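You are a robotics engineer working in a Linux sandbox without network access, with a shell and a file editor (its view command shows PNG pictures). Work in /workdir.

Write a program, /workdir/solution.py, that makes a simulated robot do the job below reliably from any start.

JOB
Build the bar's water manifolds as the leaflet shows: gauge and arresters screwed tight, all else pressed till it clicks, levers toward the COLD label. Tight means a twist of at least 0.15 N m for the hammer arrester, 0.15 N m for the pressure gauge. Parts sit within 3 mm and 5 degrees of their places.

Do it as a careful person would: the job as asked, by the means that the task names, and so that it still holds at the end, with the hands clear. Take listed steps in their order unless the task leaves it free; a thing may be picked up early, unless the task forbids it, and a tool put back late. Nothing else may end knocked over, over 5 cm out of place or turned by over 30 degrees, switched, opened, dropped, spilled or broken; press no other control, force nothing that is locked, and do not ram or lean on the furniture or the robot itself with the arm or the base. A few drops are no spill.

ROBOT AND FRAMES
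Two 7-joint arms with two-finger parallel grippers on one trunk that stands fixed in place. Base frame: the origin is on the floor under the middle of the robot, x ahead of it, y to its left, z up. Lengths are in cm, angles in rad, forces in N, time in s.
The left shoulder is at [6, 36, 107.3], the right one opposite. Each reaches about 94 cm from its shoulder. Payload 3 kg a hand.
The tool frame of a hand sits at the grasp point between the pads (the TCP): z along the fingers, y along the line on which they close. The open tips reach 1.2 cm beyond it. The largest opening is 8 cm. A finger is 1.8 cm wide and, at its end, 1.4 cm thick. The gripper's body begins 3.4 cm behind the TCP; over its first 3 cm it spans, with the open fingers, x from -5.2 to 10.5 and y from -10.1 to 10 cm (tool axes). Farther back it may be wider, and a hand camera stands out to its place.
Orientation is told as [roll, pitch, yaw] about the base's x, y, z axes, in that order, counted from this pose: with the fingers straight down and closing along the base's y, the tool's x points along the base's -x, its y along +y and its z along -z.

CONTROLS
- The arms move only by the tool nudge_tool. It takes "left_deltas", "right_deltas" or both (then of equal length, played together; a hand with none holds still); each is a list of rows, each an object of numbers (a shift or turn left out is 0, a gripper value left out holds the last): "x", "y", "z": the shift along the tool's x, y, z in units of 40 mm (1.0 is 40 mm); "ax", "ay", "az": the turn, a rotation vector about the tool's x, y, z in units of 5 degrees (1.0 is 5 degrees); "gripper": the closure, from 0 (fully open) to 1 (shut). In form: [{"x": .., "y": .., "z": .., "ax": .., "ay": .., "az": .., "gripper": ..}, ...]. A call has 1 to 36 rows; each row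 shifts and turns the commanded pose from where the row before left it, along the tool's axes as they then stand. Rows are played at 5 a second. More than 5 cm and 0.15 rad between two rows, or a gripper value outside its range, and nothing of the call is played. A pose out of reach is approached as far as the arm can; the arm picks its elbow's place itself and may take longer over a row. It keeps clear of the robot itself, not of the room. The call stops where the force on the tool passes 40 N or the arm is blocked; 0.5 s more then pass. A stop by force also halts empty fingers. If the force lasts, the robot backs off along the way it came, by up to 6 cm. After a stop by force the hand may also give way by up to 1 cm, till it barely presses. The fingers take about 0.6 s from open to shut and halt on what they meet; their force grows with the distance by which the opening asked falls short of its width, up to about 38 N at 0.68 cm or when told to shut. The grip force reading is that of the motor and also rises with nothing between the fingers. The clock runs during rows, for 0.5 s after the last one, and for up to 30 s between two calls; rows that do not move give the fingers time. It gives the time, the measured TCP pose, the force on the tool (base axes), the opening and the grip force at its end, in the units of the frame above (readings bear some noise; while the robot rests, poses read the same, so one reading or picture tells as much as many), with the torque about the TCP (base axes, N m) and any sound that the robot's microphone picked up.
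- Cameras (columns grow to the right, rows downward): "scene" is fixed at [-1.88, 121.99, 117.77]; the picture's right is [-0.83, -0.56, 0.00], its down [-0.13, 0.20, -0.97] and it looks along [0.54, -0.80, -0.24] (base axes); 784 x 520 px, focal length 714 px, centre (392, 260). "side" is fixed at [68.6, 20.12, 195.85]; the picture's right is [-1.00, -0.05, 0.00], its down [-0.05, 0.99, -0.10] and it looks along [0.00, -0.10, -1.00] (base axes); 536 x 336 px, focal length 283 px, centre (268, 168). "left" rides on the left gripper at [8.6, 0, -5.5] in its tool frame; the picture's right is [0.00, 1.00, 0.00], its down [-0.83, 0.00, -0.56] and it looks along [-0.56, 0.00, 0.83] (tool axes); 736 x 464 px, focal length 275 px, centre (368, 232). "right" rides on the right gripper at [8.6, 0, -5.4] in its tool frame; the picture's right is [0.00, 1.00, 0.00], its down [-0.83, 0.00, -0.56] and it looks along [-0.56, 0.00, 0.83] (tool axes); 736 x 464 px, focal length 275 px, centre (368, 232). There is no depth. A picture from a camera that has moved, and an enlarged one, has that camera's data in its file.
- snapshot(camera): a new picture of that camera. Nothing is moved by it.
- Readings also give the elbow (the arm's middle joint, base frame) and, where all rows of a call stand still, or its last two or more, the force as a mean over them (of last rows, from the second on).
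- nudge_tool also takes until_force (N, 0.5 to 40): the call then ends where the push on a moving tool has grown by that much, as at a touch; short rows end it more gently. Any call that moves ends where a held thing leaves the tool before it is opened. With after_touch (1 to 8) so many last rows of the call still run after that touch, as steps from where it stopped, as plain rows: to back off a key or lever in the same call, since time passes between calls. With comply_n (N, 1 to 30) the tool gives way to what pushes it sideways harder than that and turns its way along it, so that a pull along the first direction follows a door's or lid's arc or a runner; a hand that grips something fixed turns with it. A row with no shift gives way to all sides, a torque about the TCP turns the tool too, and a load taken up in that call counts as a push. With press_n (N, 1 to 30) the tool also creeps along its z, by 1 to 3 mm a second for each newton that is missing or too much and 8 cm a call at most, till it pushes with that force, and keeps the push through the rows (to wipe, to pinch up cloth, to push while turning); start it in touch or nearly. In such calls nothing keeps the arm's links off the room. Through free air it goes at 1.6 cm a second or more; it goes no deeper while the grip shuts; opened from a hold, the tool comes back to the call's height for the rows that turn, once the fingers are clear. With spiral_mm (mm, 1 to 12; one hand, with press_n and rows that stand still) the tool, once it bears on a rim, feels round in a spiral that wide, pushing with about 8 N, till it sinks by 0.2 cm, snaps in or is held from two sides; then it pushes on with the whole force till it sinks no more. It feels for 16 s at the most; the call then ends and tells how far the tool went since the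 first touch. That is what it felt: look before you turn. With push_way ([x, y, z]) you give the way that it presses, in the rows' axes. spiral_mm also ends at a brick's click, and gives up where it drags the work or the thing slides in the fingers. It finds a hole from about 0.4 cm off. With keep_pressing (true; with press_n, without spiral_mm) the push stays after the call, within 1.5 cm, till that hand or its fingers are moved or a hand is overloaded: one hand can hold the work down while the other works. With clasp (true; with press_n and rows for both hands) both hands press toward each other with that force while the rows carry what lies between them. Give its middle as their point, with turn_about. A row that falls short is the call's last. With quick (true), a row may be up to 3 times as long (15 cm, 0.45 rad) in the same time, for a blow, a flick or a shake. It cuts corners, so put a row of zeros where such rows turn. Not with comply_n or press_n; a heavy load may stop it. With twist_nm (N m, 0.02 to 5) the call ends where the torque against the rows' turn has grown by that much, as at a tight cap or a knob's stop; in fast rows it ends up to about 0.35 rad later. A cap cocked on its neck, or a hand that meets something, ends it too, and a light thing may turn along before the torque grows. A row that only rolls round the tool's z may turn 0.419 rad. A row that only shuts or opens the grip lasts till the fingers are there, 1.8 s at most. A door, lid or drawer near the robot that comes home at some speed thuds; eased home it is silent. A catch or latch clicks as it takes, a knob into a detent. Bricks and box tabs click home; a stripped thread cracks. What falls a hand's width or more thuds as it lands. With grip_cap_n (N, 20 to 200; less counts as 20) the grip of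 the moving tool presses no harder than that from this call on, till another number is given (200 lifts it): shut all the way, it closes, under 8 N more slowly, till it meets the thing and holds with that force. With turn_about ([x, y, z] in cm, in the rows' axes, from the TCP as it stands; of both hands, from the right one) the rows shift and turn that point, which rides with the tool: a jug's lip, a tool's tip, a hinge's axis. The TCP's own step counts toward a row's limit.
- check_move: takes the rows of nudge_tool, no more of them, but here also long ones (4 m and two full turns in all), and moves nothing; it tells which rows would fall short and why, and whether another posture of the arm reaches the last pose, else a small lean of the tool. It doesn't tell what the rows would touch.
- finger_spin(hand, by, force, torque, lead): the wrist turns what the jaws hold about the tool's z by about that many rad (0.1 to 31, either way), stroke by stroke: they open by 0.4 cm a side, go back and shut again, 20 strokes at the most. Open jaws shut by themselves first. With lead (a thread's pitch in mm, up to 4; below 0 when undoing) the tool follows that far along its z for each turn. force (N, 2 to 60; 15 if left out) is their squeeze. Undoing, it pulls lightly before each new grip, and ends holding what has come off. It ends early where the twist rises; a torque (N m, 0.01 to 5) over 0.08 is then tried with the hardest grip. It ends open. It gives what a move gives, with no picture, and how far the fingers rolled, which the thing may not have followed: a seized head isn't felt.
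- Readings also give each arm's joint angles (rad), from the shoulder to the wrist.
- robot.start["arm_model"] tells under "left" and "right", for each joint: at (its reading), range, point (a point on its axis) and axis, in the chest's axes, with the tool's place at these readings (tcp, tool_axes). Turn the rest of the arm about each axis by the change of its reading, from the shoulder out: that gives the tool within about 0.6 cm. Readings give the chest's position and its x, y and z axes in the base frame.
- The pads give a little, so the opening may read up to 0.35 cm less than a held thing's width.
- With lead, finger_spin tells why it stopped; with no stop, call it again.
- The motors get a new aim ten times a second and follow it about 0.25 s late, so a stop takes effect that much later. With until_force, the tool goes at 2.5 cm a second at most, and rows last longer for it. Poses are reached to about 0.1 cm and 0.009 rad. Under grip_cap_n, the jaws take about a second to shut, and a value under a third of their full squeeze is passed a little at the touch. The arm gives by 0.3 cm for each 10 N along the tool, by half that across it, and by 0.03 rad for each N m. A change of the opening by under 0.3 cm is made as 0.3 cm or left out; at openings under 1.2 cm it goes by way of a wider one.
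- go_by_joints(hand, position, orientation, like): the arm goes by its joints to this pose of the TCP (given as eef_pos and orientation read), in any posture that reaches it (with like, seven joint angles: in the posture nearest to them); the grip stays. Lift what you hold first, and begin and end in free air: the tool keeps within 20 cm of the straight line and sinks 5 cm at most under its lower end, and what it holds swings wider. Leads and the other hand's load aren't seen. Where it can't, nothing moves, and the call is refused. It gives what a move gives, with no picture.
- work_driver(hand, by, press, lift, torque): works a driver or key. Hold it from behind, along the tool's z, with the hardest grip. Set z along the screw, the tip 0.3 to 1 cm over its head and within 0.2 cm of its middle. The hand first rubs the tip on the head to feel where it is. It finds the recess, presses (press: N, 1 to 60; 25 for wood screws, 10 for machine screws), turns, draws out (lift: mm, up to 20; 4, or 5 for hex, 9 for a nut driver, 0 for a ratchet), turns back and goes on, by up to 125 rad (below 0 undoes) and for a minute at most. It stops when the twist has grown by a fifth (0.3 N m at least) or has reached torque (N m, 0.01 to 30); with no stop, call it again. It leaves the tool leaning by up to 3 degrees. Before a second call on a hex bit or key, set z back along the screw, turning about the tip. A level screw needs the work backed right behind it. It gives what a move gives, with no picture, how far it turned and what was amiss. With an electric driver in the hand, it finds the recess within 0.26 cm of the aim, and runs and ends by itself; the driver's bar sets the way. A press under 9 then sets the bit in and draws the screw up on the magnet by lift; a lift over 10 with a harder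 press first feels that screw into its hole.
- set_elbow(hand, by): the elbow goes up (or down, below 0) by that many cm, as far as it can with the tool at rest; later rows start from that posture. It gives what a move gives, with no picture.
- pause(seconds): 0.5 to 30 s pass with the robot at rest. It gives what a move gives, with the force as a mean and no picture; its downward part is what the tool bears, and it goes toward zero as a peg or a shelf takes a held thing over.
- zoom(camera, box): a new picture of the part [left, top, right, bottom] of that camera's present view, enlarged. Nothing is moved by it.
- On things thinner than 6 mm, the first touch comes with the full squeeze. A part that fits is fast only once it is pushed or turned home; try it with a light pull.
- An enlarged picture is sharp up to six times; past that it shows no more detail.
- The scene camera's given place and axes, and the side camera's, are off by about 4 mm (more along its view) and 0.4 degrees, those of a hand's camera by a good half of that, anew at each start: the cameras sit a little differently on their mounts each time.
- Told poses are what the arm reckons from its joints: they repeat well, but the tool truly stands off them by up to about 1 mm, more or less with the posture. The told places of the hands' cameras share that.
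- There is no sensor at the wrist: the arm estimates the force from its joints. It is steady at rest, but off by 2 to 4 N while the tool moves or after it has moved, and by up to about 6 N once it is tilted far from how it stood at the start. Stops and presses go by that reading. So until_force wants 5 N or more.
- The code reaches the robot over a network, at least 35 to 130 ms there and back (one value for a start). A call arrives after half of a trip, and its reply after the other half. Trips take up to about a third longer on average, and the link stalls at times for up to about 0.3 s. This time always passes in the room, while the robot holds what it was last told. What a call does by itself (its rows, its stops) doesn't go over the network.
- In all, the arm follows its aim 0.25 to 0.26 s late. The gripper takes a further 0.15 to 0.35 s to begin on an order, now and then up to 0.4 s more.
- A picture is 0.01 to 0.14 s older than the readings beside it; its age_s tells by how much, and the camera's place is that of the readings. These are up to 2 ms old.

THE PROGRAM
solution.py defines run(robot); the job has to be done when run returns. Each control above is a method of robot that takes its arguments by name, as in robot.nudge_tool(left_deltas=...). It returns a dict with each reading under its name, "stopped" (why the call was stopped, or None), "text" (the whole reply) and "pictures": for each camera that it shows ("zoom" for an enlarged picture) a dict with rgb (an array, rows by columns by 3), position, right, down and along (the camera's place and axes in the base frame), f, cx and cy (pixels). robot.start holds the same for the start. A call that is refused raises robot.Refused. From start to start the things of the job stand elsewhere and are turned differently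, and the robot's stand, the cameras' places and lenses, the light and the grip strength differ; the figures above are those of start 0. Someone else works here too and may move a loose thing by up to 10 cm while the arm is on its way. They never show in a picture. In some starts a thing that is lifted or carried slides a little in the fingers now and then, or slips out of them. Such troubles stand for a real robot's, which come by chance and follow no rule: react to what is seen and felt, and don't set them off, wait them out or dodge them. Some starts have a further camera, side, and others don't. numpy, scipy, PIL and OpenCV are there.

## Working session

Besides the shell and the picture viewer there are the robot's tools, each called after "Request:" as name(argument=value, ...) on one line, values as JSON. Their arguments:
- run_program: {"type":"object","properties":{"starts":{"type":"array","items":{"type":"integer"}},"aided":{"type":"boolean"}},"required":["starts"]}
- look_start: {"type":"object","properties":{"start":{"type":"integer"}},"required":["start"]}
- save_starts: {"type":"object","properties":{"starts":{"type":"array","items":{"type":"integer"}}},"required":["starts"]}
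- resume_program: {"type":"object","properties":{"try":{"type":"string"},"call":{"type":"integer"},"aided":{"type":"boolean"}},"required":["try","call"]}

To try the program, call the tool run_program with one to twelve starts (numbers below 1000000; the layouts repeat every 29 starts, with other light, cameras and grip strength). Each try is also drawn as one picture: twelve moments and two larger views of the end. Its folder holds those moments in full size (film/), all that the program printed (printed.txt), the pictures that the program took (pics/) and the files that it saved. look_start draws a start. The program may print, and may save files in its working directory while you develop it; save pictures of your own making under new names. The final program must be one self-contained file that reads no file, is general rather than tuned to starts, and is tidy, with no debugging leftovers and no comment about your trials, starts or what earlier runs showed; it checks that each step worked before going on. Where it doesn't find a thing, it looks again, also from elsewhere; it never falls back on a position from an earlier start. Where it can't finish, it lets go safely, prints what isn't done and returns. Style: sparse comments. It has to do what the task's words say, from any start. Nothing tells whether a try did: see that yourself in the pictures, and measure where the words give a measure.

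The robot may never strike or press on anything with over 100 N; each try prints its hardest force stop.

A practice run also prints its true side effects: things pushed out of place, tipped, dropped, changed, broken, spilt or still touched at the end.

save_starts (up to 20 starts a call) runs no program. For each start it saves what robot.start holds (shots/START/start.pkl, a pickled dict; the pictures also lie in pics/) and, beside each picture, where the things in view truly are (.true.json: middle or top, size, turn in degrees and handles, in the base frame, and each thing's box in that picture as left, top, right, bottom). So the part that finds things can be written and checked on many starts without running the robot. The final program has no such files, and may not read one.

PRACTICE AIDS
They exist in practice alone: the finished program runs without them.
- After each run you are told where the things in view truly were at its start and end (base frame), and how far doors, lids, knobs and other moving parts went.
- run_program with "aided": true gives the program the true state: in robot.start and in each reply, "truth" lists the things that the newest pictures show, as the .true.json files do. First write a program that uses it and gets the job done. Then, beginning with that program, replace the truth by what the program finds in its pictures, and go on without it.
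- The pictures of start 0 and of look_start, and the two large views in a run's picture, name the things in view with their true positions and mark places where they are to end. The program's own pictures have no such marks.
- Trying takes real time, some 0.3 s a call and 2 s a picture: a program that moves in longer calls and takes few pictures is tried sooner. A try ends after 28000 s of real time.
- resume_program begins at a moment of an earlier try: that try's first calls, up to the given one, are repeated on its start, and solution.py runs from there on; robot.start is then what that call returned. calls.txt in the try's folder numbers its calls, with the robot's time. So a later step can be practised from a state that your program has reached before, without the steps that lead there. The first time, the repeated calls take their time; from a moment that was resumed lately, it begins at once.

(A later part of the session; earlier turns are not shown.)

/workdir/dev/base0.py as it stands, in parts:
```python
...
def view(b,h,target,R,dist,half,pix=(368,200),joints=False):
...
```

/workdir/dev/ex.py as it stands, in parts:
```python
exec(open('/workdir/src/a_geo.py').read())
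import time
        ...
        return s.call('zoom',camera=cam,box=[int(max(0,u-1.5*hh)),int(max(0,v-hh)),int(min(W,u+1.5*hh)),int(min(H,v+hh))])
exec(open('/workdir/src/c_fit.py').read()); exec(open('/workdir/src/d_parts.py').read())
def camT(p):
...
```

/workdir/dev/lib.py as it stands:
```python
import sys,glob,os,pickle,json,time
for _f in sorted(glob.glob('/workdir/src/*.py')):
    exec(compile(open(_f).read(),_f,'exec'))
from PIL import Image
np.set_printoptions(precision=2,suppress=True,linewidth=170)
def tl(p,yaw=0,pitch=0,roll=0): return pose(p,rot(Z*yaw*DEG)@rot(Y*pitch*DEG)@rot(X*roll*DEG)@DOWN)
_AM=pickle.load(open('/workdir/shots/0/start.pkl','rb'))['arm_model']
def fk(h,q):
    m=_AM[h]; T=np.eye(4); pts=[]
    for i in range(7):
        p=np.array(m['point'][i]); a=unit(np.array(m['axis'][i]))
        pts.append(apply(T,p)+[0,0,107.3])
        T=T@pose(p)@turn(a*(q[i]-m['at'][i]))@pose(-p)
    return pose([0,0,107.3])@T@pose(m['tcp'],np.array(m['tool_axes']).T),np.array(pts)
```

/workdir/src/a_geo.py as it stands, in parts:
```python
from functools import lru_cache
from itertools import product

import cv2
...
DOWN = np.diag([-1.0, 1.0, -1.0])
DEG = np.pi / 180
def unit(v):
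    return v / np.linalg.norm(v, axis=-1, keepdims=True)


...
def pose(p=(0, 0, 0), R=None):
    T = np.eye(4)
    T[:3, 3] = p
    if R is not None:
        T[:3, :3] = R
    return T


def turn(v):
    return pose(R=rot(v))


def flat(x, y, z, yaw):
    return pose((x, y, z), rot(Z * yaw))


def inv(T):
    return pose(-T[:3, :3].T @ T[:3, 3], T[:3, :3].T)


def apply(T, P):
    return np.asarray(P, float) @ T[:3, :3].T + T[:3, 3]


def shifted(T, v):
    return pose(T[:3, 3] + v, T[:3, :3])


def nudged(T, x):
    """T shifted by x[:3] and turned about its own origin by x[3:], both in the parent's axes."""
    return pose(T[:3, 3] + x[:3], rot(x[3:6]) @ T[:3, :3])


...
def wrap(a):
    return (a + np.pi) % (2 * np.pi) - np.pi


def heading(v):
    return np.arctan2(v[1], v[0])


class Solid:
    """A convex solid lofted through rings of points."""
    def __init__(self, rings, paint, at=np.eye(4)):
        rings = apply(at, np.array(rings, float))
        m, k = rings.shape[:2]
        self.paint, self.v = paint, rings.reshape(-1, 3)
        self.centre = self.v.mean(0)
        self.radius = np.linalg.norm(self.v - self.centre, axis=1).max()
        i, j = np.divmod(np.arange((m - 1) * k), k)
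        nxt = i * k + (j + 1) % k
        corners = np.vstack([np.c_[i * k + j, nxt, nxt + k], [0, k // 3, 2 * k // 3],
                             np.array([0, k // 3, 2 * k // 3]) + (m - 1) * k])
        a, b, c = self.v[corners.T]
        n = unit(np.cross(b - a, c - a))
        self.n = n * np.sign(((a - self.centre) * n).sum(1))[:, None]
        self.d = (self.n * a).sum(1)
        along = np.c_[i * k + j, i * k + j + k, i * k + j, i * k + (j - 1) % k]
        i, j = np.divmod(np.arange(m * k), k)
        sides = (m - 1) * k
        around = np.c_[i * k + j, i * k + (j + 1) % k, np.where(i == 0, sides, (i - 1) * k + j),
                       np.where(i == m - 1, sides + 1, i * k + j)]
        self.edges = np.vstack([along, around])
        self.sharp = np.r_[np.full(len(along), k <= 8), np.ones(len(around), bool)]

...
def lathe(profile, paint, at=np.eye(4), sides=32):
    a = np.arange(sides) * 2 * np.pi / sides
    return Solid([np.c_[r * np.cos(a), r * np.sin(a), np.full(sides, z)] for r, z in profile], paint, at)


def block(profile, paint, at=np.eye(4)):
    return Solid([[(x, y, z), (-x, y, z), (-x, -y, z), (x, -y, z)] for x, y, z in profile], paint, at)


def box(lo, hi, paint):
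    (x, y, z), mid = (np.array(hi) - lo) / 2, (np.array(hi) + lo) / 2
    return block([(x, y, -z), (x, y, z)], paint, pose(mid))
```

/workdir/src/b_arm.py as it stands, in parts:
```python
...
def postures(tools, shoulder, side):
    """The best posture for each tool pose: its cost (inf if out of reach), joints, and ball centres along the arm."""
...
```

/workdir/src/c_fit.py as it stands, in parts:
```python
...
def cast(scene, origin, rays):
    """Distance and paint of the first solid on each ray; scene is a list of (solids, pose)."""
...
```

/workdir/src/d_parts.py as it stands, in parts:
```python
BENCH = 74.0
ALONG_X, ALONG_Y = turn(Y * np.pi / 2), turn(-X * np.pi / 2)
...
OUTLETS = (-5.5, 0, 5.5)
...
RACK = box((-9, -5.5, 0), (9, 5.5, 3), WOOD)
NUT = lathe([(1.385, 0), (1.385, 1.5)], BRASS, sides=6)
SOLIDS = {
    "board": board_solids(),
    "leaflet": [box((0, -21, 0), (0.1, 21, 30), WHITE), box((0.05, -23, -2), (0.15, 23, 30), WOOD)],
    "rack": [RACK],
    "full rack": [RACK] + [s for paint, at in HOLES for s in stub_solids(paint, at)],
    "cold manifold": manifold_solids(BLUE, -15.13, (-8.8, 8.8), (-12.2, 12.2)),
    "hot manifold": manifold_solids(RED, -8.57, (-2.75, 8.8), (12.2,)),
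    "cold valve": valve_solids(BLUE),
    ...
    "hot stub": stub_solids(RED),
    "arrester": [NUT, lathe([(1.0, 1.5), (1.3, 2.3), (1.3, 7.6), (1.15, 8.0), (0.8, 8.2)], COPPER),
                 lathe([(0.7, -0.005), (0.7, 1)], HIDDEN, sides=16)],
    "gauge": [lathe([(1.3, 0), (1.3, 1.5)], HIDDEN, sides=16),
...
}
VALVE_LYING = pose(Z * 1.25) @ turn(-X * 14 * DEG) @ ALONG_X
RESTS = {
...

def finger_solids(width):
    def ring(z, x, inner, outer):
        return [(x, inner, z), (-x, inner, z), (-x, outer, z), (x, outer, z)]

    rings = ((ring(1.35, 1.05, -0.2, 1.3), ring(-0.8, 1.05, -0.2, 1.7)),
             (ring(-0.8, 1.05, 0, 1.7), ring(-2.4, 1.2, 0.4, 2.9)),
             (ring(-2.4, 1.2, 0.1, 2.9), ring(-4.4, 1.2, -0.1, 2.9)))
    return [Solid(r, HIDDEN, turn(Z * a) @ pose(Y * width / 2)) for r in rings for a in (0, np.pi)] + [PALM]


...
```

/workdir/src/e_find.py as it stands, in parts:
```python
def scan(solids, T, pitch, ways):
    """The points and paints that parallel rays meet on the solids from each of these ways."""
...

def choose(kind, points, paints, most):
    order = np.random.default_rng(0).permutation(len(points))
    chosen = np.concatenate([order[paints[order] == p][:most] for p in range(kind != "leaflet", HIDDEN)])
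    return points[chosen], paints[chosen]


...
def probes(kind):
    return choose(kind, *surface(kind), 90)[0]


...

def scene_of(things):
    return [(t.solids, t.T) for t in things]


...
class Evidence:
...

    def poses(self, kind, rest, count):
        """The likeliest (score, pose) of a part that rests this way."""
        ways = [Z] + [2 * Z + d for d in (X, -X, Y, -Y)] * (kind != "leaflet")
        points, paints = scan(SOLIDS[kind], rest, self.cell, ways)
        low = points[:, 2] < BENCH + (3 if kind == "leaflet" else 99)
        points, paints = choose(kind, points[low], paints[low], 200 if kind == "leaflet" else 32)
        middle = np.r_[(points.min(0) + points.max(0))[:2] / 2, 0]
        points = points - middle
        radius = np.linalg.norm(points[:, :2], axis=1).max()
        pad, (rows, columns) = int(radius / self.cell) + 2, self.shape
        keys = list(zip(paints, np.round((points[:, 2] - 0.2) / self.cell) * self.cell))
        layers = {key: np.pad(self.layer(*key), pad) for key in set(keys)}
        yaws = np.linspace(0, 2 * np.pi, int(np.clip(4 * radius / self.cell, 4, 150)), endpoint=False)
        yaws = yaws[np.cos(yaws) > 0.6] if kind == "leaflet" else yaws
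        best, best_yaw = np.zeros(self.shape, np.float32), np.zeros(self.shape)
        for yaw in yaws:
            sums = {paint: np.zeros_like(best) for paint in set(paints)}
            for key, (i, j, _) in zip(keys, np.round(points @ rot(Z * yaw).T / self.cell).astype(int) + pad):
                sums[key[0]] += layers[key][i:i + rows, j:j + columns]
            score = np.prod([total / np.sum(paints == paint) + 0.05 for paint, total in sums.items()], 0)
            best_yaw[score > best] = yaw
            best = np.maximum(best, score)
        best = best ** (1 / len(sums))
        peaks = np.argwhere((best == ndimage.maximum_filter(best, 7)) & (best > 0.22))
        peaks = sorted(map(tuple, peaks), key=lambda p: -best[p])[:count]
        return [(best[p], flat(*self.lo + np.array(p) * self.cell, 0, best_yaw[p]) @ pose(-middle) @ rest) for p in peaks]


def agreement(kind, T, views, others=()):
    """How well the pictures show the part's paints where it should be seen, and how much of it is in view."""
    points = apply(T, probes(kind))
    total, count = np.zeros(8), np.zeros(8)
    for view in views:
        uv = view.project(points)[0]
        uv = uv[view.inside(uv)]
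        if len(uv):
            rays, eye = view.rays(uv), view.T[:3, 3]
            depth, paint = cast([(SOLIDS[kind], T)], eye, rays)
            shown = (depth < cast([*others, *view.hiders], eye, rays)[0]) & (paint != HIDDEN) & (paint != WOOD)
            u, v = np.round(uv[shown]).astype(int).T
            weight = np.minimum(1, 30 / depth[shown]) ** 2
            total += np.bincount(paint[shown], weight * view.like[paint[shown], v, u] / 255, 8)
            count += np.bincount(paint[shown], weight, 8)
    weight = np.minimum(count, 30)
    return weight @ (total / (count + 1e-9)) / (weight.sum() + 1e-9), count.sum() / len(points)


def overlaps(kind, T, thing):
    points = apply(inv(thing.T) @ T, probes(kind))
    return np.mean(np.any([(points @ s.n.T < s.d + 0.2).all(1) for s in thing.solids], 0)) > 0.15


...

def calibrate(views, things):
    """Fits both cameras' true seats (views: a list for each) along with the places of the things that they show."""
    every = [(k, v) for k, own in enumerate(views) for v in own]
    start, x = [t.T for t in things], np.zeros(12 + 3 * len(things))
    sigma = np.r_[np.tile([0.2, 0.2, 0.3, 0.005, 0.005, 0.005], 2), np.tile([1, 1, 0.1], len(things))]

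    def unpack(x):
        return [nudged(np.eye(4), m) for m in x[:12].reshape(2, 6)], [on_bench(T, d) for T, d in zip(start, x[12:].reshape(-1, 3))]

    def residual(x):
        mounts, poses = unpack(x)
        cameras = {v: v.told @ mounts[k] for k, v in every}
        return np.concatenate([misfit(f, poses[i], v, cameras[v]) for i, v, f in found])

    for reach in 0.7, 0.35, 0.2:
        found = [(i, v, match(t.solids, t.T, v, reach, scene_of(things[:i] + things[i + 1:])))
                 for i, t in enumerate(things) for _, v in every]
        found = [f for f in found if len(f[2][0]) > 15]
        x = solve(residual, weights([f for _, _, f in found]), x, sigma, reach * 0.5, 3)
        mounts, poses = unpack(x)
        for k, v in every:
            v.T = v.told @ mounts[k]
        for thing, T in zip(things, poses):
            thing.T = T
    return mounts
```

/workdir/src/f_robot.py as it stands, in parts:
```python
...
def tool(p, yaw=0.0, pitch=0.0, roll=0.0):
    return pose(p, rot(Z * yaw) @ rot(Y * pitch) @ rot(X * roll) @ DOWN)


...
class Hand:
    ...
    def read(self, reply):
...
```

```bash
cd /workdir; python - <<'EOF'
s=open('src/a_geo.py').read()
s=s.replace("from functools import lru_cache\nfrom itertools import product\n","from collections import namedtuple\nfrom functools import lru_cache\nfrom itertools import islice, product\n")
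s=s.replace('''        rings = apply(at, np.array(rings, float))
''','''        self.rings = rings = apply(at, np.array(rings, float))
''')
s=s.replace('''def apply(T, P):
    return np.asarray(P, float) @ T[:3, :3].T + T[:3, 3]
''','''def apply(T, P):
    return np.asarray(P, float) @ T[:3, :3].T + T[:3, 3]


def apply_each(poses, P):
    return P @ poses[:, :3, :3].transpose(0, 2, 1) + poses[:, None, :3, 3]
''')
open('src/a_geo.py','w').write(s)
s=open('src/d_parts.py').read()
s=s.replace("NUT = lathe([(1.385, 0), (1.385, 1.5)], BRASS, sides=6)\n","")
s=s.replace('''    "arrester": [NUT, lathe([(1.0, 1.5), (1.3, 2.3), (1.3, 7.6), (1.15, 8.0), (0.8, 8.2)], COPPER),
                 lathe([(0.7, -0.005), (0.7, 1)], HIDDEN, sides=16)],''','''    "arrester": [lathe([(1.0, 1.5), (1.3, 2.3), (1.3, 7.6), (1.15, 8.0), (0.8, 8.2)], COPPER),
                 lathe([(1.3, 0), (1.3, 1.5)], BRASS), lathe([(0.7, -0.005), (0.7, 1)], HIDDEN, sides=16)],''')
old=s[s.index('VALVE_LYING ='):s.index('def finger_solids')]
s=s.replace(old,'''# The ways in which each can rest on a level surface; for parts, upright comes first.
RESTS = {
    "leaflet": [pose(Z * 0.8) @ turn(Y * 30 * DEG)],
    "board": [np.eye(4)],
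    "rack": [np.eye(4)],
    "manifold": [np.eye(4)] + [pose(Z * 1.8) @ turn(X * s * np.pi / 2) for s in (1, -1)],
    "valve": [pose(Z * 3.05)] + [pose(Z * 1.25) @ turn(-X * 14 * DEG) @ turn(Y * s * np.pi / 2) for s in (1, -1)],
    "stub": [np.eye(4), pose(Z * 0.82) @ ALONG_X],
    "arrester": [np.eye(4), pose(Z * 1.28) @ ALONG_X],
    "gauge": [np.eye(4), pose(Z * 2.3) @ ALONG_X, pose(Z * 3.74) @ turn(X * np.pi)],
}
ROUND = ("stub", "arrester", "gauge")
ROWS = {"cold": -4, "hot": 4}
SEATS = {"arrester": [pose((12.2, y, 6.4)) for y in ROWS.values()], "gauge": [pose((-12.2, -4, 6.4))]}
for row, y in ROWS.items():
    SEATS[row + " manifold"] = [pose((0, y, 1.8))]
    SEATS[row + " valve"] = [flat(x, y, 9.45, np.pi) for x in OUTLETS]
    SEATS[row + " stub"] = [pose((x, y, 10.4)) for x in OUTLETS]


''')
open('src/d_parts.py','w').write(s)

s=open('src/e_find.py').read()
old=s[s.index('def choose('):s.index('def scene_of')]
s=s.replace(old,'''def choose(points, paints, most, first=COPPER):
    order = np.random.default_rng(0).permutation(len(points))
    chosen = np.concatenate([order[paints[order] == p][:most] for p in range(first, HIDDEN)])
    return points[chosen], paints[chosen]


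@lru_cache
def surface(kind):
    points, paints = scan(SOLIDS[kind], np.eye(4), 0.25, [X, -X, Y, -Y, Z, -Z])
    return points, choose(points, paints, 90)[0]


class Thing:
    def __init__(self, kind, T=np.eye(4)):
        self.kind, self.family, self.solids, self.T = kind, kind.split()[-1], SOLIDS[kind], T
        self.cloud, self.probes = surface(kind)

    def at(self, T):
        other = copy(self)
        other.T = T
        return other

    def add(self, part, seat):
        self.solids = self.solids + [Solid(s.rings, s.paint, seat) for s in part.solids]
        self.cloud = np.vstack([self.cloud, apply(seat, part.cloud)])
        self.probes = np.vstack([self.probes, apply(seat, part.probes[::3])])

    def middle(self):
        return apply(self.T, self.cloud.mean(0))


''')
s=s.replace('''    def poses(self, kind, rest, count):
        """The likeliest (score, pose) of a part that rests this way."""
        ways = [Z] + [2 * Z + d for d in (X, -X, Y, -Y)] * (kind != "leaflet")
        points, paints = scan(SOLIDS[kind], rest, self.cell, ways)
        low = points[:, 2] < BENCH + (3 if kind == "leaflet" else 99)
        points, paints = choose(kind, points[low], paints[low], 200 if kind == "leaflet" else 32)
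''','''    def poses(self, thing, rest):
        """The likeliest (score, pose) of a thing that rests this way."""
        if thing.kind == "leaflet":
            points, paints = scan(thing.solids, rest, self.cell, [Z])
            low = points[:, 2] < BENCH + 3
            points, paints = choose(points[low], paints[low], 200, WOOD)
        else:
            ways = [Z] + [2 * Z + d for d in (X, -X, Y, -Y)]
            points, paints = choose(*scan(thing.solids, rest, self.cell, ways), 32)
''')
s=s.replace('if kind == "leaflet" else yaws','if thing.kind == "leaflet" else yaws').replace("key=lambda p: -best[p])[:count]","key=lambda p: -best[p])[:16]")
old=s[s.index('def agreement('):s.index('    total, count = np.zeros(8)')]
s=s.replace(old,'''def agreement(thing, views, others):
    """How well the pictures show the thing's paints where it should be seen, and how much of it is in view."""
    points = apply(thing.T, thing.probes)
''').replace("cast([(SOLIDS[kind], T)], eye, rays)\n            shown","cast(scene_of([thing]), eye, rays)\n            shown").replace("cast([*others, *view.hiders], eye, rays)[0])","cast(scene_of(others) + view.hiders, eye, rays)[0])")
old=s[s.index('def overlaps('):s.index('def calibrate(')]
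s=s.replace(old,'''def overlaps(thing, others):
    for other in others:
        points = apply(inv(other.T) @ thing.T, thing.probes)
        if np.mean(np.any([(points @ s.n.T < s.d + 0.2).all(1) for s in other.solids], 0)) > 0.15:
            return True
    return False


def settle(thing, views, others, reach=0.8):
    """The thing shifted to where the pictures show it, and a score that is about 1 where it truly stands."""
    T, quality, _ = fit(thing.solids, thing.T, views, (1, 1, 0.2), reach, scene_of(others), on_bench)
    likely, seen = agreement(thing.at(T), views, others)
    return thing.at(T), (likely + quality / 2) * (seen > 0.12)


def search(thing, evidence, others, rests, count=1):
    """Up to count things like this one that the pictures show clear of the others, each with its score."""
    guesses = sorted((g for rest in rests for g in evidence.poses(thing, rest)), key=lambda g: -g[0])
    guesses = (thing.at(T) for _, T in guesses if not overlaps(thing.at(T), others))
    found = [settle(guess, evidence.views, others) for guess in islice(guesses, count + 3)
             if agreement(guess, evidence.views, others)[0] > 0.25]
    kept = []
    for guess, score in sorted(found, key=lambda f: -f[1]):
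        if not overlaps(guess, [t for t, _ in kept]):
            kept.append((guess, score))
    return kept[:count]


''')
open('src/e_find.py','w').write(s)
s=open('src/a_geo.py').read()
s=s.replace("from functools","from copy import copy\nfrom functools"); open('src/a_geo.py','w').write(s)
EOF
cat > src/g_plan.py <<'EOF'
Grip = namedtuple("Grip", "tool width cost fits")
Move = namedtuple("Move", "hand part grasp held width opening goal cost")
LEANS = np.array([0, 12, 24, 36, 48, 60, 75, 90, 105, 120, 132]) * DEG
SPINS = np.arange(24) * 15 * DEG


def grasps(at, spins, leans, height, lying):
    """Tool poses on a round handle along z; lying is how high its axis is when it lies on the bench."""
    for spin, lean, side in product(spins, leans, (1, -1)):
        if lean or side > 0:
            c, s = np.cos(lean), np.sin(lean)
            ahead = max(1.2 * c + 0.9 * s, 1.0)
            off = max(0, 1.2 * s + 0.9 * abs(c) + 0.22 - lying) * (lean > 20 * DEG)
            yield at @ turn(Z * spin) @ pose((side * off, 0, height(ahead))) @ turn(Y * side * lean) @ DOWNWARD, lean


def valve_grips():
    for end in np.eye(4), turn(Y * np.pi):
        for spin in -14 * DEG, 14 * DEG:
            for G, _ in grasps(end, (spin, spin + np.pi), LEANS[2:], lambda ahead: 1.85 + ahead, 1.25):
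                if G[:3, 2] @ Y > 0:
                    continue
                yield Grip(G, 2.45, 0.3, False)
        for spin, back in product(np.arange(-2, 3) * 15 * DEG, (0, 1)):
            for G, lean in grasps(end, [spin + np.pi * (back - 0.5)], LEANS[:4], lambda _: 2.35, 9):
                yield Grip(G, 2.45, spin ** 2 + lean, not lean and not back and end[2, 2] > 0)


def manifold_grips(middle, clamps):
    for x in OUTLETS:
        cost, near = ((x - middle) / 4) ** 2, abs(x - middle) < 3.5
        for G, lean in grasps(pose(X * x), (np.pi / 2, -np.pi / 2), LEANS[:9], lambda ahead: 4.15 + ahead, 1.8):
            yield Grip(G, 1.57, cost, near and lean < 0.5)
        for G, lean in grasps(pose(X * x), [s for s in SPINS[::2] if abs(np.cos(s)) > 0.1], LEANS[:3], lambda _: 5.4, 9):
            yield Grip(G, 1.57, cost + 0.4, near and lean < 0.5)
    for x, width in [(x, 3.85) for x in clamps] + [(x, 2.84) for x in (-2.75, 2.75) if x not in clamps]:
        at = pose((x, 0, 2.15 if width < 3 else 1.92)) @ ALONG_X @ turn(Z * np.pi / 2)
        for G, _ in grasps(at, (0, np.pi), np.arange(54, 127, 12) * DEG, lambda _: 0, 1.8):
            yield Grip(G, width, ((x - middle) / 5) ** 2 + 0.3, False)


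def round_grips(width, lying, top, lower, most):
    for G, lean in grasps(np.eye(4), [0], LEANS, lambda _: top, lying):
        yield Grip(G, width, 0, lean <= most)
    for height, diameter in lower:
        for G, _ in grasps(np.eye(4), [0], LEANS[4:], lambda _: height, lying):
            yield Grip(G, diameter, 0.3, False)


DOWNWARD = pose(R=DOWN)
GRIPS = {"cold manifold": list(manifold_grips(0, (-8.8, 8.8))), "hot manifold": list(manifold_grips(3.3, (-2.75, 8.8))),
         "valve": list(valve_grips()), "stub": list(round_grips(1.82, 0.82, 7.6, [(4.2, 1.56), (1.6, 1.56)], 0.25)),
         "arrester": list(round_grips(2.52, 1.28, 6.6, [(4.6, 2.52), (2.8, 2.52)], 0)),
         "gauge": list(round_grips(4.5, 2.3, 2.9, [], 0))}


def hull_points(solids, pitch):
    points = np.vstack([scan(solids, np.eye(4), pitch, [X, -X, Y, -Y, Z])[0]] + [s.v for s in solids])
    return points[np.unique(np.round(points / pitch * 1.5), axis=0, return_index=True)[1]]


FINGER = hull_points([box((-0.9, 0, -0.7), (0.9, 1.45, 1.2), HIDDEN), box((-1.1, 0.4, -3.4), (1.1, 2.6, -2.4), HIDDEN),
                      box((-1, 0.3, -2.4), (1, 2.0, -1.3), HIDDEN)], 0.7)
BODY = hull_points([block([(3, 10.2, -11), (2.6, 10.2, -6), (1.9, 10.2, -3.4)], HIDDEN),
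                    box((-5.25, -1.6, -8.1), (-3.1, 1.6, -4.4), HIDDEN), box((-2, -11, -16), (2, 11, -11), HIDDEN),
                    lathe([(4.6, -17), (4.6, -11)], HIDDEN, sides=12), box((3, -0.8, -10), (8, 0.8, -7), HIDDEN),
                    block([(0.95, 1.3, -1.35), (0.95, 1.3, 1.35)], HIDDEN, pose((9.35, 0, -6.63)) @ turn(Y * 56 * DEG))],
                   1.3)


def finger_points(openings):
    one = FINGER + np.reshape(openings, (-1, 1, 1)) / 2 * Y
    return np.concatenate([one, one * (1, -1, 1)], 1)


class Ground:
    """The heights of what stands on the bench, each widened by a choice of margins (cm)."""
    LO, SHAPE, CELL = np.array([10.0, -90.0]), (460, 740), 0.25

    def __init__(self, things):
        top, self.maps = np.full(self.SHAPE, BENCH, np.float32), {}
        for thing in things:
            points = apply(thing.T, thing.cloud)
            np.maximum.at(top.reshape(-1), self.index(points), points[:, 2].astype(np.float32))
        for k in range(1, 35):
            top = cv2.dilate(top, cv2.getStructuringElement(cv2.MORPH_RECT if k % 2 else cv2.MORPH_CROSS, (3, 3)))
            if k * self.CELL in (0.25, 0.75, 1.5, 2.5, 3.5, 6.5, 8.5):
                self.maps[k * self.CELL] = top

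    @classmethod
    def index(cls, points):
        cells = ((points[..., :2] - cls.LO) / cls.CELL).astype(np.int32)
        return np.clip(cells[..., 0], 0, cls.SHAPE[0] - 1) * cls.SHAPE[1] + np.clip(cells[..., 1], 0, cls.SHAPE[1] - 1)

    def room(self, points, margin):
        return (points[..., 2] - self.maps[margin].reshape(-1)[self.index(points)]).min(-1)

    def arm_room(self, balls):
        return np.minimum(self.room(balls, 3.5) - 6, self.room(balls, 6.5) - 3)


def rate(hand, tools, openings, ground, bare):
    """The cost of each tool pose: inf where it is out of reach or meets something (the fingers: something on bare)."""
    cost = np.full(len(tools), np.inf)
    i = np.flatnonzero(np.linalg.norm(tools[:, :3, 3] - 20.7 * tools[:, :3, 2] - hand.shoulder, axis=1) < 81)
    tips = apply_each(tools[i], finger_points(np.broadcast_to(openings, len(tools))[i]))
    fits = bare.room(tips, 0.25) > 0.1
    i, tight = i[fits], bare.room(tips[fits], 0.75) < 0
    body = apply_each(tools[i], BODY)
    fits = ground.room(body, 0.75) > 0.45
    i, tight = i[fits], 0.6 * tight[fits] + 0.4 * np.clip(1.5 - ground.room(body[fits], 1.5), 0, 2)
    for part in np.array_split(np.arange(len(i)), len(i) // 300 + 1):
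        strain, _, balls = postures(tools[i[part]], hand.shoulder, hand.side)
        crowded = 0.3 * np.clip(6 - ground.room(balls, 8.5), 0, 3)
        cost[i[part]] = np.where(ground.arm_room(balls) > 0.5, strain + tight[part] + crowded, np.inf)
    return cost + 0.8 * (1 - tools[:, 2, 2] ** 2)


def variants(part):
    """Poses that the part may be taken to have, as (pose, skew): a skew one is swung round by the closing fingers."""
    T, axis = part.T, part.T[:3, 2]
    if part.family not in ROUND:
        return [(T, 0)]
    if abs(axis[2]) > 0.8:
        return [(T @ turn(Z * spin), 0) for spin in SPINS]
    level = pose(T[:3, 3], np.c_[np.cross(unit(np.cross(Z, axis)), axis), unit(np.cross(Z, axis)), axis])
    return list(product((level, level @ turn(Z * np.pi)), np.array([0, -20, 20, -40, 40, -55, 55]) * DEG))


def picks(part, hands, things, fitting):
    """The ways to take hold of the part, as moves without a goal."""
    bare, ground, options = Ground(things), Ground(things + [part]), []
    for (T, skew), grip in product(variants(part), GRIPS.get(part.kind) or GRIPS[part.family]):
        grasp = T @ grip.tool
        if grasp[2, 2] < -0.3 and abs(grasp[2, 1]) < 0.3 and (not fitting or grip.fits and not skew):
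            opening = 8 if skew else min(8, grip.width + 1.7)
            options.append(Move(None, part, nudged(grasp, np.r_[0, 0, 0, Z * skew]), inv(grip.tool), grip.width,
                                opening, None, grip.cost + (2 + 4 * abs(skew)) * bool(skew)))
    found = []
    for hand in hands if options else ():
        costs = rate(hand, np.array([m.grasp for m in options]), [m.opening for m in options], ground, bare)
        found += [m._replace(hand=hand, cost=m.cost + c) for m, c in zip(options, costs) if c < np.inf]
    return sorted(found, key=lambda m: m.cost), bare


def moves(part, goals, hands, things, fitting=False):
    """The best move to each goal that has one, cheapest first; goals are (pose, cost)."""
    poses, extra = np.array([T for T, _ in goals]), np.array([c for _, c in goals])
    options, ground = picks(part, hands, things, fitting)
    best, tried = [None] * len(goals), {}
    for option in options:
        tools = poses @ inv(option.held)
        i = np.flatnonzero((tools[:, 2, 2] < -0.3) & (np.abs(tools[:, 2, 1]) < 0.3))
        key = option.hand, option.held.round(3).tobytes()
        if not len(i) or key in tried or sum(h is option.hand for h, _ in tried) >= 12:
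            continue
        tried[key] = True
        costs = rate(option.hand, tools[i], min(8, option.width + 1.5), ground, ground) + option.cost + extra[i]
        costs += 0.15 * np.arccos(np.clip(tools[i, :3, 0] @ option.grasp[:3, 0], -1, 1))
        for k, cost in zip(i, costs):
            if cost < (best[k].cost if best[k] else np.inf):
                best[k] = option._replace(goal=poses[k], cost=cost)
    return sorted(filter(None, best), key=lambda m: m.cost)


def spots(part, rests, things, area, merit):
    """Free places on the bench (inside area, a mask like Ground's) where the part can rest, as (pose, cost)."""
    free = area & (Ground(things).maps[0.25] < BENCH + 0.1)
    space = (ndimage.distance_transform_edt(free) * Ground.CELL).reshape(-1)
    cells = np.argwhere(free[::8, ::8]) * 8 * Ground.CELL + Ground.LO
    cells = np.c_[cells, np.full(len(cells), BENCH)]
    turned = [turn(Z * yaw) @ rest @ pose(-part.cloud.mean(0)) for rest in rests for yaw in SPINS]
    turned = [shifted(T, Z * (rest[2, 3] - T[2, 3]) * 0) for T, rest in zip(turned, np.repeat(rests, len(SPINS), 0))]
    turned = [pose(np.r_[T[:2, 3] - apply(T, part.cloud.mean(0))[:2], rest[2, 3]], T[:3, :3])
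              for T, rest in zip(turned, np.repeat(rests, len(SPINS), 0))]
    room = np.array([space[Ground.index(cells[:, None] + apply(T, part.probes[::4]))].min(1) for T in turned])
    cost = np.where(room > 1.2, 0.05 * np.maximum(0, 6 - room) ** 2, np.inf) + merit(cells)
    rank, chosen = cost.min(0), []
    while len(chosen) < 22 and rank.min() < np.inf:
        chosen.append(rank.argmin())
        rank[np.linalg.norm(cells - cells[chosen[-1]], axis=1) < 5] = np.inf
    return [(shifted(T, cells[i]), cost[k, i]) for i in chosen for k, T in enumerate(turned) if cost[k, i] < np.inf]
EOF
python - <<'EOF'
s=open('/workdir/src/g_plan.py').read()
old=s[s.index('    turned = [turn(Z * yaw) @ rest @ pose(-part'):s.index('    room = np.array([space')]
s=s.replace(old,'''    turned = [turn(Z * yaw) @ rest for rest in rests for yaw in SPINS]
    turned = [shifted(T, -part.at(T).middle() * (1, 1, 0)) for T in turned]
''')
open('/workdir/src/g_plan.py','w').write(s)
EOF
cat > /tmp/t.py <<'EOF'
t0=__import__('time').time()
exec(open('/workdir/dev/data.py').read())
print(time.time()-t0,len(FINGER),len(BODY),{k:len(v) for k,v in GRIPS.items()})
T=RESTS['valve'][1]; print(T, 'top-lever',wrap(heading(T[:3,2])-heading(T[:3,1]))/DEG)
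for T in RESTS['valve'][1:]:
  print(sorted(set((round(float(np.arccos(-(T@g.tool)[2,2])/DEG)),round(float((T@g.tool)[2,1]),2),round(float((T@g.tool)[2,3]),2),round(float(g.tool[2,3]),2)) for g in GRIPS['valve'] if (T@g.tool)[2,2]<-.3 and abs((T@g.tool)[2,1])<.3 and g.tool[2,3]>0)))
P=BODY; print(P[P[:,0]>7].round(1))
EOF
python /tmp/t.py
```

```text
0.41550397872924805 106 626 {'cold manifold': 364, 'hot manifold': 336, 'valve': 212, 'stub': 49, 'arrester': 49, 'gauge': 21}
[[ 0.    0.    1.    0.  ]
 [-0.24  0.97  0.    0.  ]
 [-0.97 -0.24  0.    1.25]
 [ 0.    0.    0.    1.  ]] top-lever -90.0
[]
[]
[[  7.3  -0.8  -9.6]
 [  7.3  -0.8  -8.3]
 [  7.3  -0.8  -7.1]
 [  7.3   0.8  -9.6]
 [  7.3   0.8  -8.3]
 [  7.3   0.8  -7.1]
 [  7.7  -1.3  -6.6]
 [  8.   -0.8 -10. ]
 [  8.   -0.6  -9.6]
 [  8.   -0.6  -8.3]
 [  8.   -0.8  -7. ]
 [  8.    0.8 -10. ]
 [  8.    0.6  -9.6]
 [  8.    0.6  -8.3]
 [  8.    0.8  -7. ]
 [  7.7   1.3  -6.6]
 [  8.8  -1.3  -8.2]
 [  8.5  -1.3  -7.1]
 [  8.5  -0.6  -6.1]
 [  8.5   0.6  -6.1]
 [  8.8   1.3  -8.2]
 [  8.5   1.3  -7.1]
 [  9.8  -1.3  -7.1]
 [  9.8  -1.3  -5.9]
 [  9.9  -1.3  -5.1]
 [  9.7  -0.6  -5.2]
 [  9.7   0.6  -5.2]
 [  9.8   1.3  -7.1]
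 [  9.8   1.3  -5.9]
 [  9.9   1.3  -5.1]
 [ 10.3  -0.6  -7.1]
 [ 10.5  -0.6  -5.9]
 [ 10.3   0.6  -7.1]
 [ 10.5   0.6  -5.9]
 [ 11.   -1.3  -6.7]
 [ 11.   -0.6  -6.6]
 [ 11.    0.6  -6.6]
 [ 11.    1.3  -6.7]]
```

```bash
cd /workdir; ls; wc -l src/*.py; cat src/a_geo.py src/b_arm.py
```

```text
dev
pics
runs
shots
solution.py
src
start0
  130 src/a_geo.py
   46 src/b_arm.py
  156 src/c_fit.py
   90 src/d_parts.py
  181 src/e_find.py
   68 src/f_robot.py
  180 src/g_plan.py
  851 total
from collections import namedtuple
from copy import copy
from functools import lru_cache
from itertools import islice, product

import cv2
import numpy as np
from scipy import ndimage
from scipy.spatial.transform import Rotation

X, Y, Z = np.eye(3)
DOWN = np.diag([-1.0, 1.0, -1.0])
DEG = np.pi / 180


def unit(v):
    return v / np.linalg.norm(v, axis=-1, keepdims=True)


def rot(v):
    return cv2.Rodrigues(np.asarray(v, float))[0]


def rotvec(R):
    return Rotation.from_matrix(R).as_rotvec()


def pose(p=(0, 0, 0), R=None):
    T = np.eye(4)
    T[:3, 3] = p
    if R is not None:
        T[:3, :3] = R
    return T


def turn(v):
    return pose(R=rot(v))


def flat(x, y, z, yaw):
    return pose((x, y, z), rot(Z * yaw))


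def inv(T):
    return pose(-T[:3, :3].T @ T[:3, 3], T[:3, :3].T)


def apply(T, P):
    return np.asarray(P, float) @ T[:3, :3].T + T[:3, 3]


def apply_each(poses, P):
    return P @ poses[:, :3, :3].transpose(0, 2, 1) + poses[:, None, :3, 3]


def shifted(T, v):
    return pose(T[:3, 3] + v, T[:3, :3])


def nudged(T, x):
    """T shifted by x[:3] and turned about its own origin by x[3:], both in the parent's axes."""
    return pose(T[:3, 3] + x[:3], rot(x[3:6]) @ T[:3, :3])


def gap(A, B):
    return np.linalg.norm(A[:3, 3] - B[:3, 3]), np.linalg.norm(rotvec(A[:3, :3].T @ B[:3, :3]))


def between(A, B, s):
    return nudged(A, s * np.r_[B[:3, 3] - A[:3, 3], rotvec(B[:3, :3] @ A[:3, :3].T)])


def wrap(a):
    return (a + np.pi) % (2 * np.pi) - np.pi


def heading(v):
    return np.arctan2(v[1], v[0])


class Solid:
    """A convex solid lofted through rings of points."""

    def __init__(self, rings, paint, at=np.eye(4)):
        self.rings = rings = apply(at, np.array(rings, float))
        m, k = rings.shape[:2]
        self.paint, self.v = paint, rings.reshape(-1, 3)
        self.centre = self.v.mean(0)
        self.radius = np.linalg.norm(self.v - self.centre, axis=1).max()
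        i, j = np.divmod(np.arange((m - 1) * k), k)
        nxt = i * k + (j + 1) % k
        corners = np.vstack([np.c_[i * k + j, nxt, nxt + k], [0, k // 3, 2 * k // 3],
                             np.array([0, k // 3, 2 * k // 3]) + (m - 1) * k])
        a, b, c = self.v[corners.T]
        n = unit(np.cross(b - a, c - a))
        self.n = n * np.sign(((a - self.centre) * n).sum(1))[:, None]
        self.d = (self.n * a).sum(1)
        along = np.c_[i * k + j, i * k + j + k, i * k + j, i * k + (j - 1) % k]
        i, j = np.divmod(np.arange(m * k), k)
        sides = (m - 1) * k
        around = np.c_[i * k + j, i * k + (j + 1) % k, np.where(i == 0, sides, (i - 1) * k + j),
                       np.where(i == m - 1, sides + 1, i * k + j)]
        self.edges = np.vstack([along, around])
        self.sharp = np.r_[np.full(len(along), k <= 8), np.ones(len(around), bool)]

    def hit(self, origin, rays):
        out = np.full(len(rays), np.inf)
        to = self.centre - origin
        near = np.flatnonzero(to @ to - (rays @ to) ** 2 < self.radius ** 2)
        if len(near):
            slope = rays[near] @ self.n.T
            t = (self.d - self.n @ origin) / np.where(slope == 0, 1e-12, slope)
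            enter = np.where(slope < 0, t, -np.inf).max(1)
            leave = np.where(slope >= 0, t, np.inf).min(1)
            out[near] = np.where((enter < leave) & (enter > 0), enter, np.inf)
        return out


def lathe(profile, paint, at=np.eye(4), sides=32):
    a = np.arange(sides) * 2 * np.pi / sides
    return Solid([np.c_[r * np.cos(a), r * np.sin(a), np.full(sides, z)] for r, z in profile], paint, at)


def block(profile, paint, at=np.eye(4)):
    return Solid([[(x, y, z), (-x, y, z), (-x, -y, z), (x, -y, z)] for x, y, z in profile], paint, at)


def box(lo, hi, paint):
    (x, y, z), mid = (np.array(hi) - lo) / 2, (np.array(hi) + lo) / 2
    return block([(x, y, -z), (x, y, z)], paint, pose(mid))
LIMITS = np.array([[-2.862, 2.862], [-1.728, 1.728], [-2.862, 2.862], [0.105, 3.037], [-2.862, 2.862],
                   [-0.576, 3.124], [-3.648, 2.077]])
UPPER, FORE, HAND = np.array([8.25, 0, 31.6]), np.array([-8.25, 0, 38.4]), np.array([-8.8, 0, 20.7])
ROLLS = np.arange(LIMITS[6, 0] + 0.15, LIMITS[6, 1] - 0.15, 0.05)


def dot(a, b):
    return (a * b).sum(-1)


def postures(tools, shoulder, side):
    """The best posture for each tool pose: its cost (inf if out of reach), joints, and ball centres along the arm."""
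    mirror = np.array([1, -side, 1.0])
    R = tools[:, :3, :3] * mirror * mirror[:, None]
    c, s = np.cos(ROLLS)[:, None], np.sin(ROLLS)[:, None]
    x, y, z3 = R[:, None, :, 0], R[:, None, :, 1], R[:, None, :, 2]
    x3, y3 = c * x - s * y, s * x + c * y
    wrist = ((tools[:, :3, 3] - shoulder) * mirror)[:, None] - HAND[0] * x3 - HAND[2] * z3
    d = np.linalg.norm(wrist, axis=-1)
    a, b = np.linalg.norm(UPPER), np.linalg.norm(FORE)
    bend = np.arccos(np.clip((d * d - a * a - b * b) / (2 * a * b), -1, 1))
    q4 = bend + np.arctan2(UPPER[0], UPPER[2]) - np.arctan2(FORE[0], FORE[2])
    along = (FORE[2] + UPPER[0] * np.sin(q4) + UPPER[2] * np.cos(q4)) / d
    u = wrist / d[..., None]
    ux, uz = dot(u, x3), dot(u, z3)
    ratio = along / np.hypot(ux, uz)
    q6 = wrap(np.arctan2(-ux, uz) - np.arccos(np.clip(ratio, -1, 1)))
    z2 = np.cos(q6)[..., None] * z3 - np.sin(q6)[..., None] * x3
    y2 = unit(np.cross(u, z2) + 1e-9)
    x2 = np.cross(y2, z2)
    q5 = np.arctan2(-dot(y3, x2), dot(y3, y2))
    c, s = np.cos(q4)[..., None], np.sin(q4)[..., None]
    x1, z1 = c * x2 + s * z2, c * z2 - s * x2
    flip = np.where(z1[..., 0] - x1[..., 2] < 0, -1, 1)
    q1, q2 = np.arctan2(flip * z1[..., 1], flip * z1[..., 0]), flip * np.arccos(np.clip(z1[..., 2], -1, 1))
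    q3 = np.arctan2(flip * y2[..., 2], -flip * x1[..., 2])
    q = np.stack([q1, q2, q3, q4, q5, q6, ROLLS + 0 * q1], -1)
    room = np.minimum(q - LIMITS[:, 0], LIMITS[:, 1] - q)
    cost = (np.maximum(0, 0.45 - room) ** 2).sum(-1) * 12 + 2.5 * y2[..., 2] ** 2 + 0.3 * q5 ** 2
    cost = cost + 0.25 * np.maximum(0, d - 67.5) ** 2
    cost[(room.min(-1) < 0.08) | (d > 71.3) | (np.abs(ratio) > 1) | (x2[..., 2] > 0.3)] = np.inf
    i = np.arange(len(tools)), cost.argmin(1)
    wrist, z2, y3, x3, z3 = wrist[i], z2[i], y3[i], x3[i], z3[:, 0]
    balls = [wrist + k * y3 for k in (-7, 0, 7)] + [wrist - 12 * z2 + k * y3 for k in (-5, 5)]
    balls += [wrist - k * z2 for k in (22, 30, 38)] + [wrist + HAND[0] * x3 + k * z3 for k in (-3, 3)]
    return cost[i], q[i], np.stack(balls, 1) * mirror + shoulder
```

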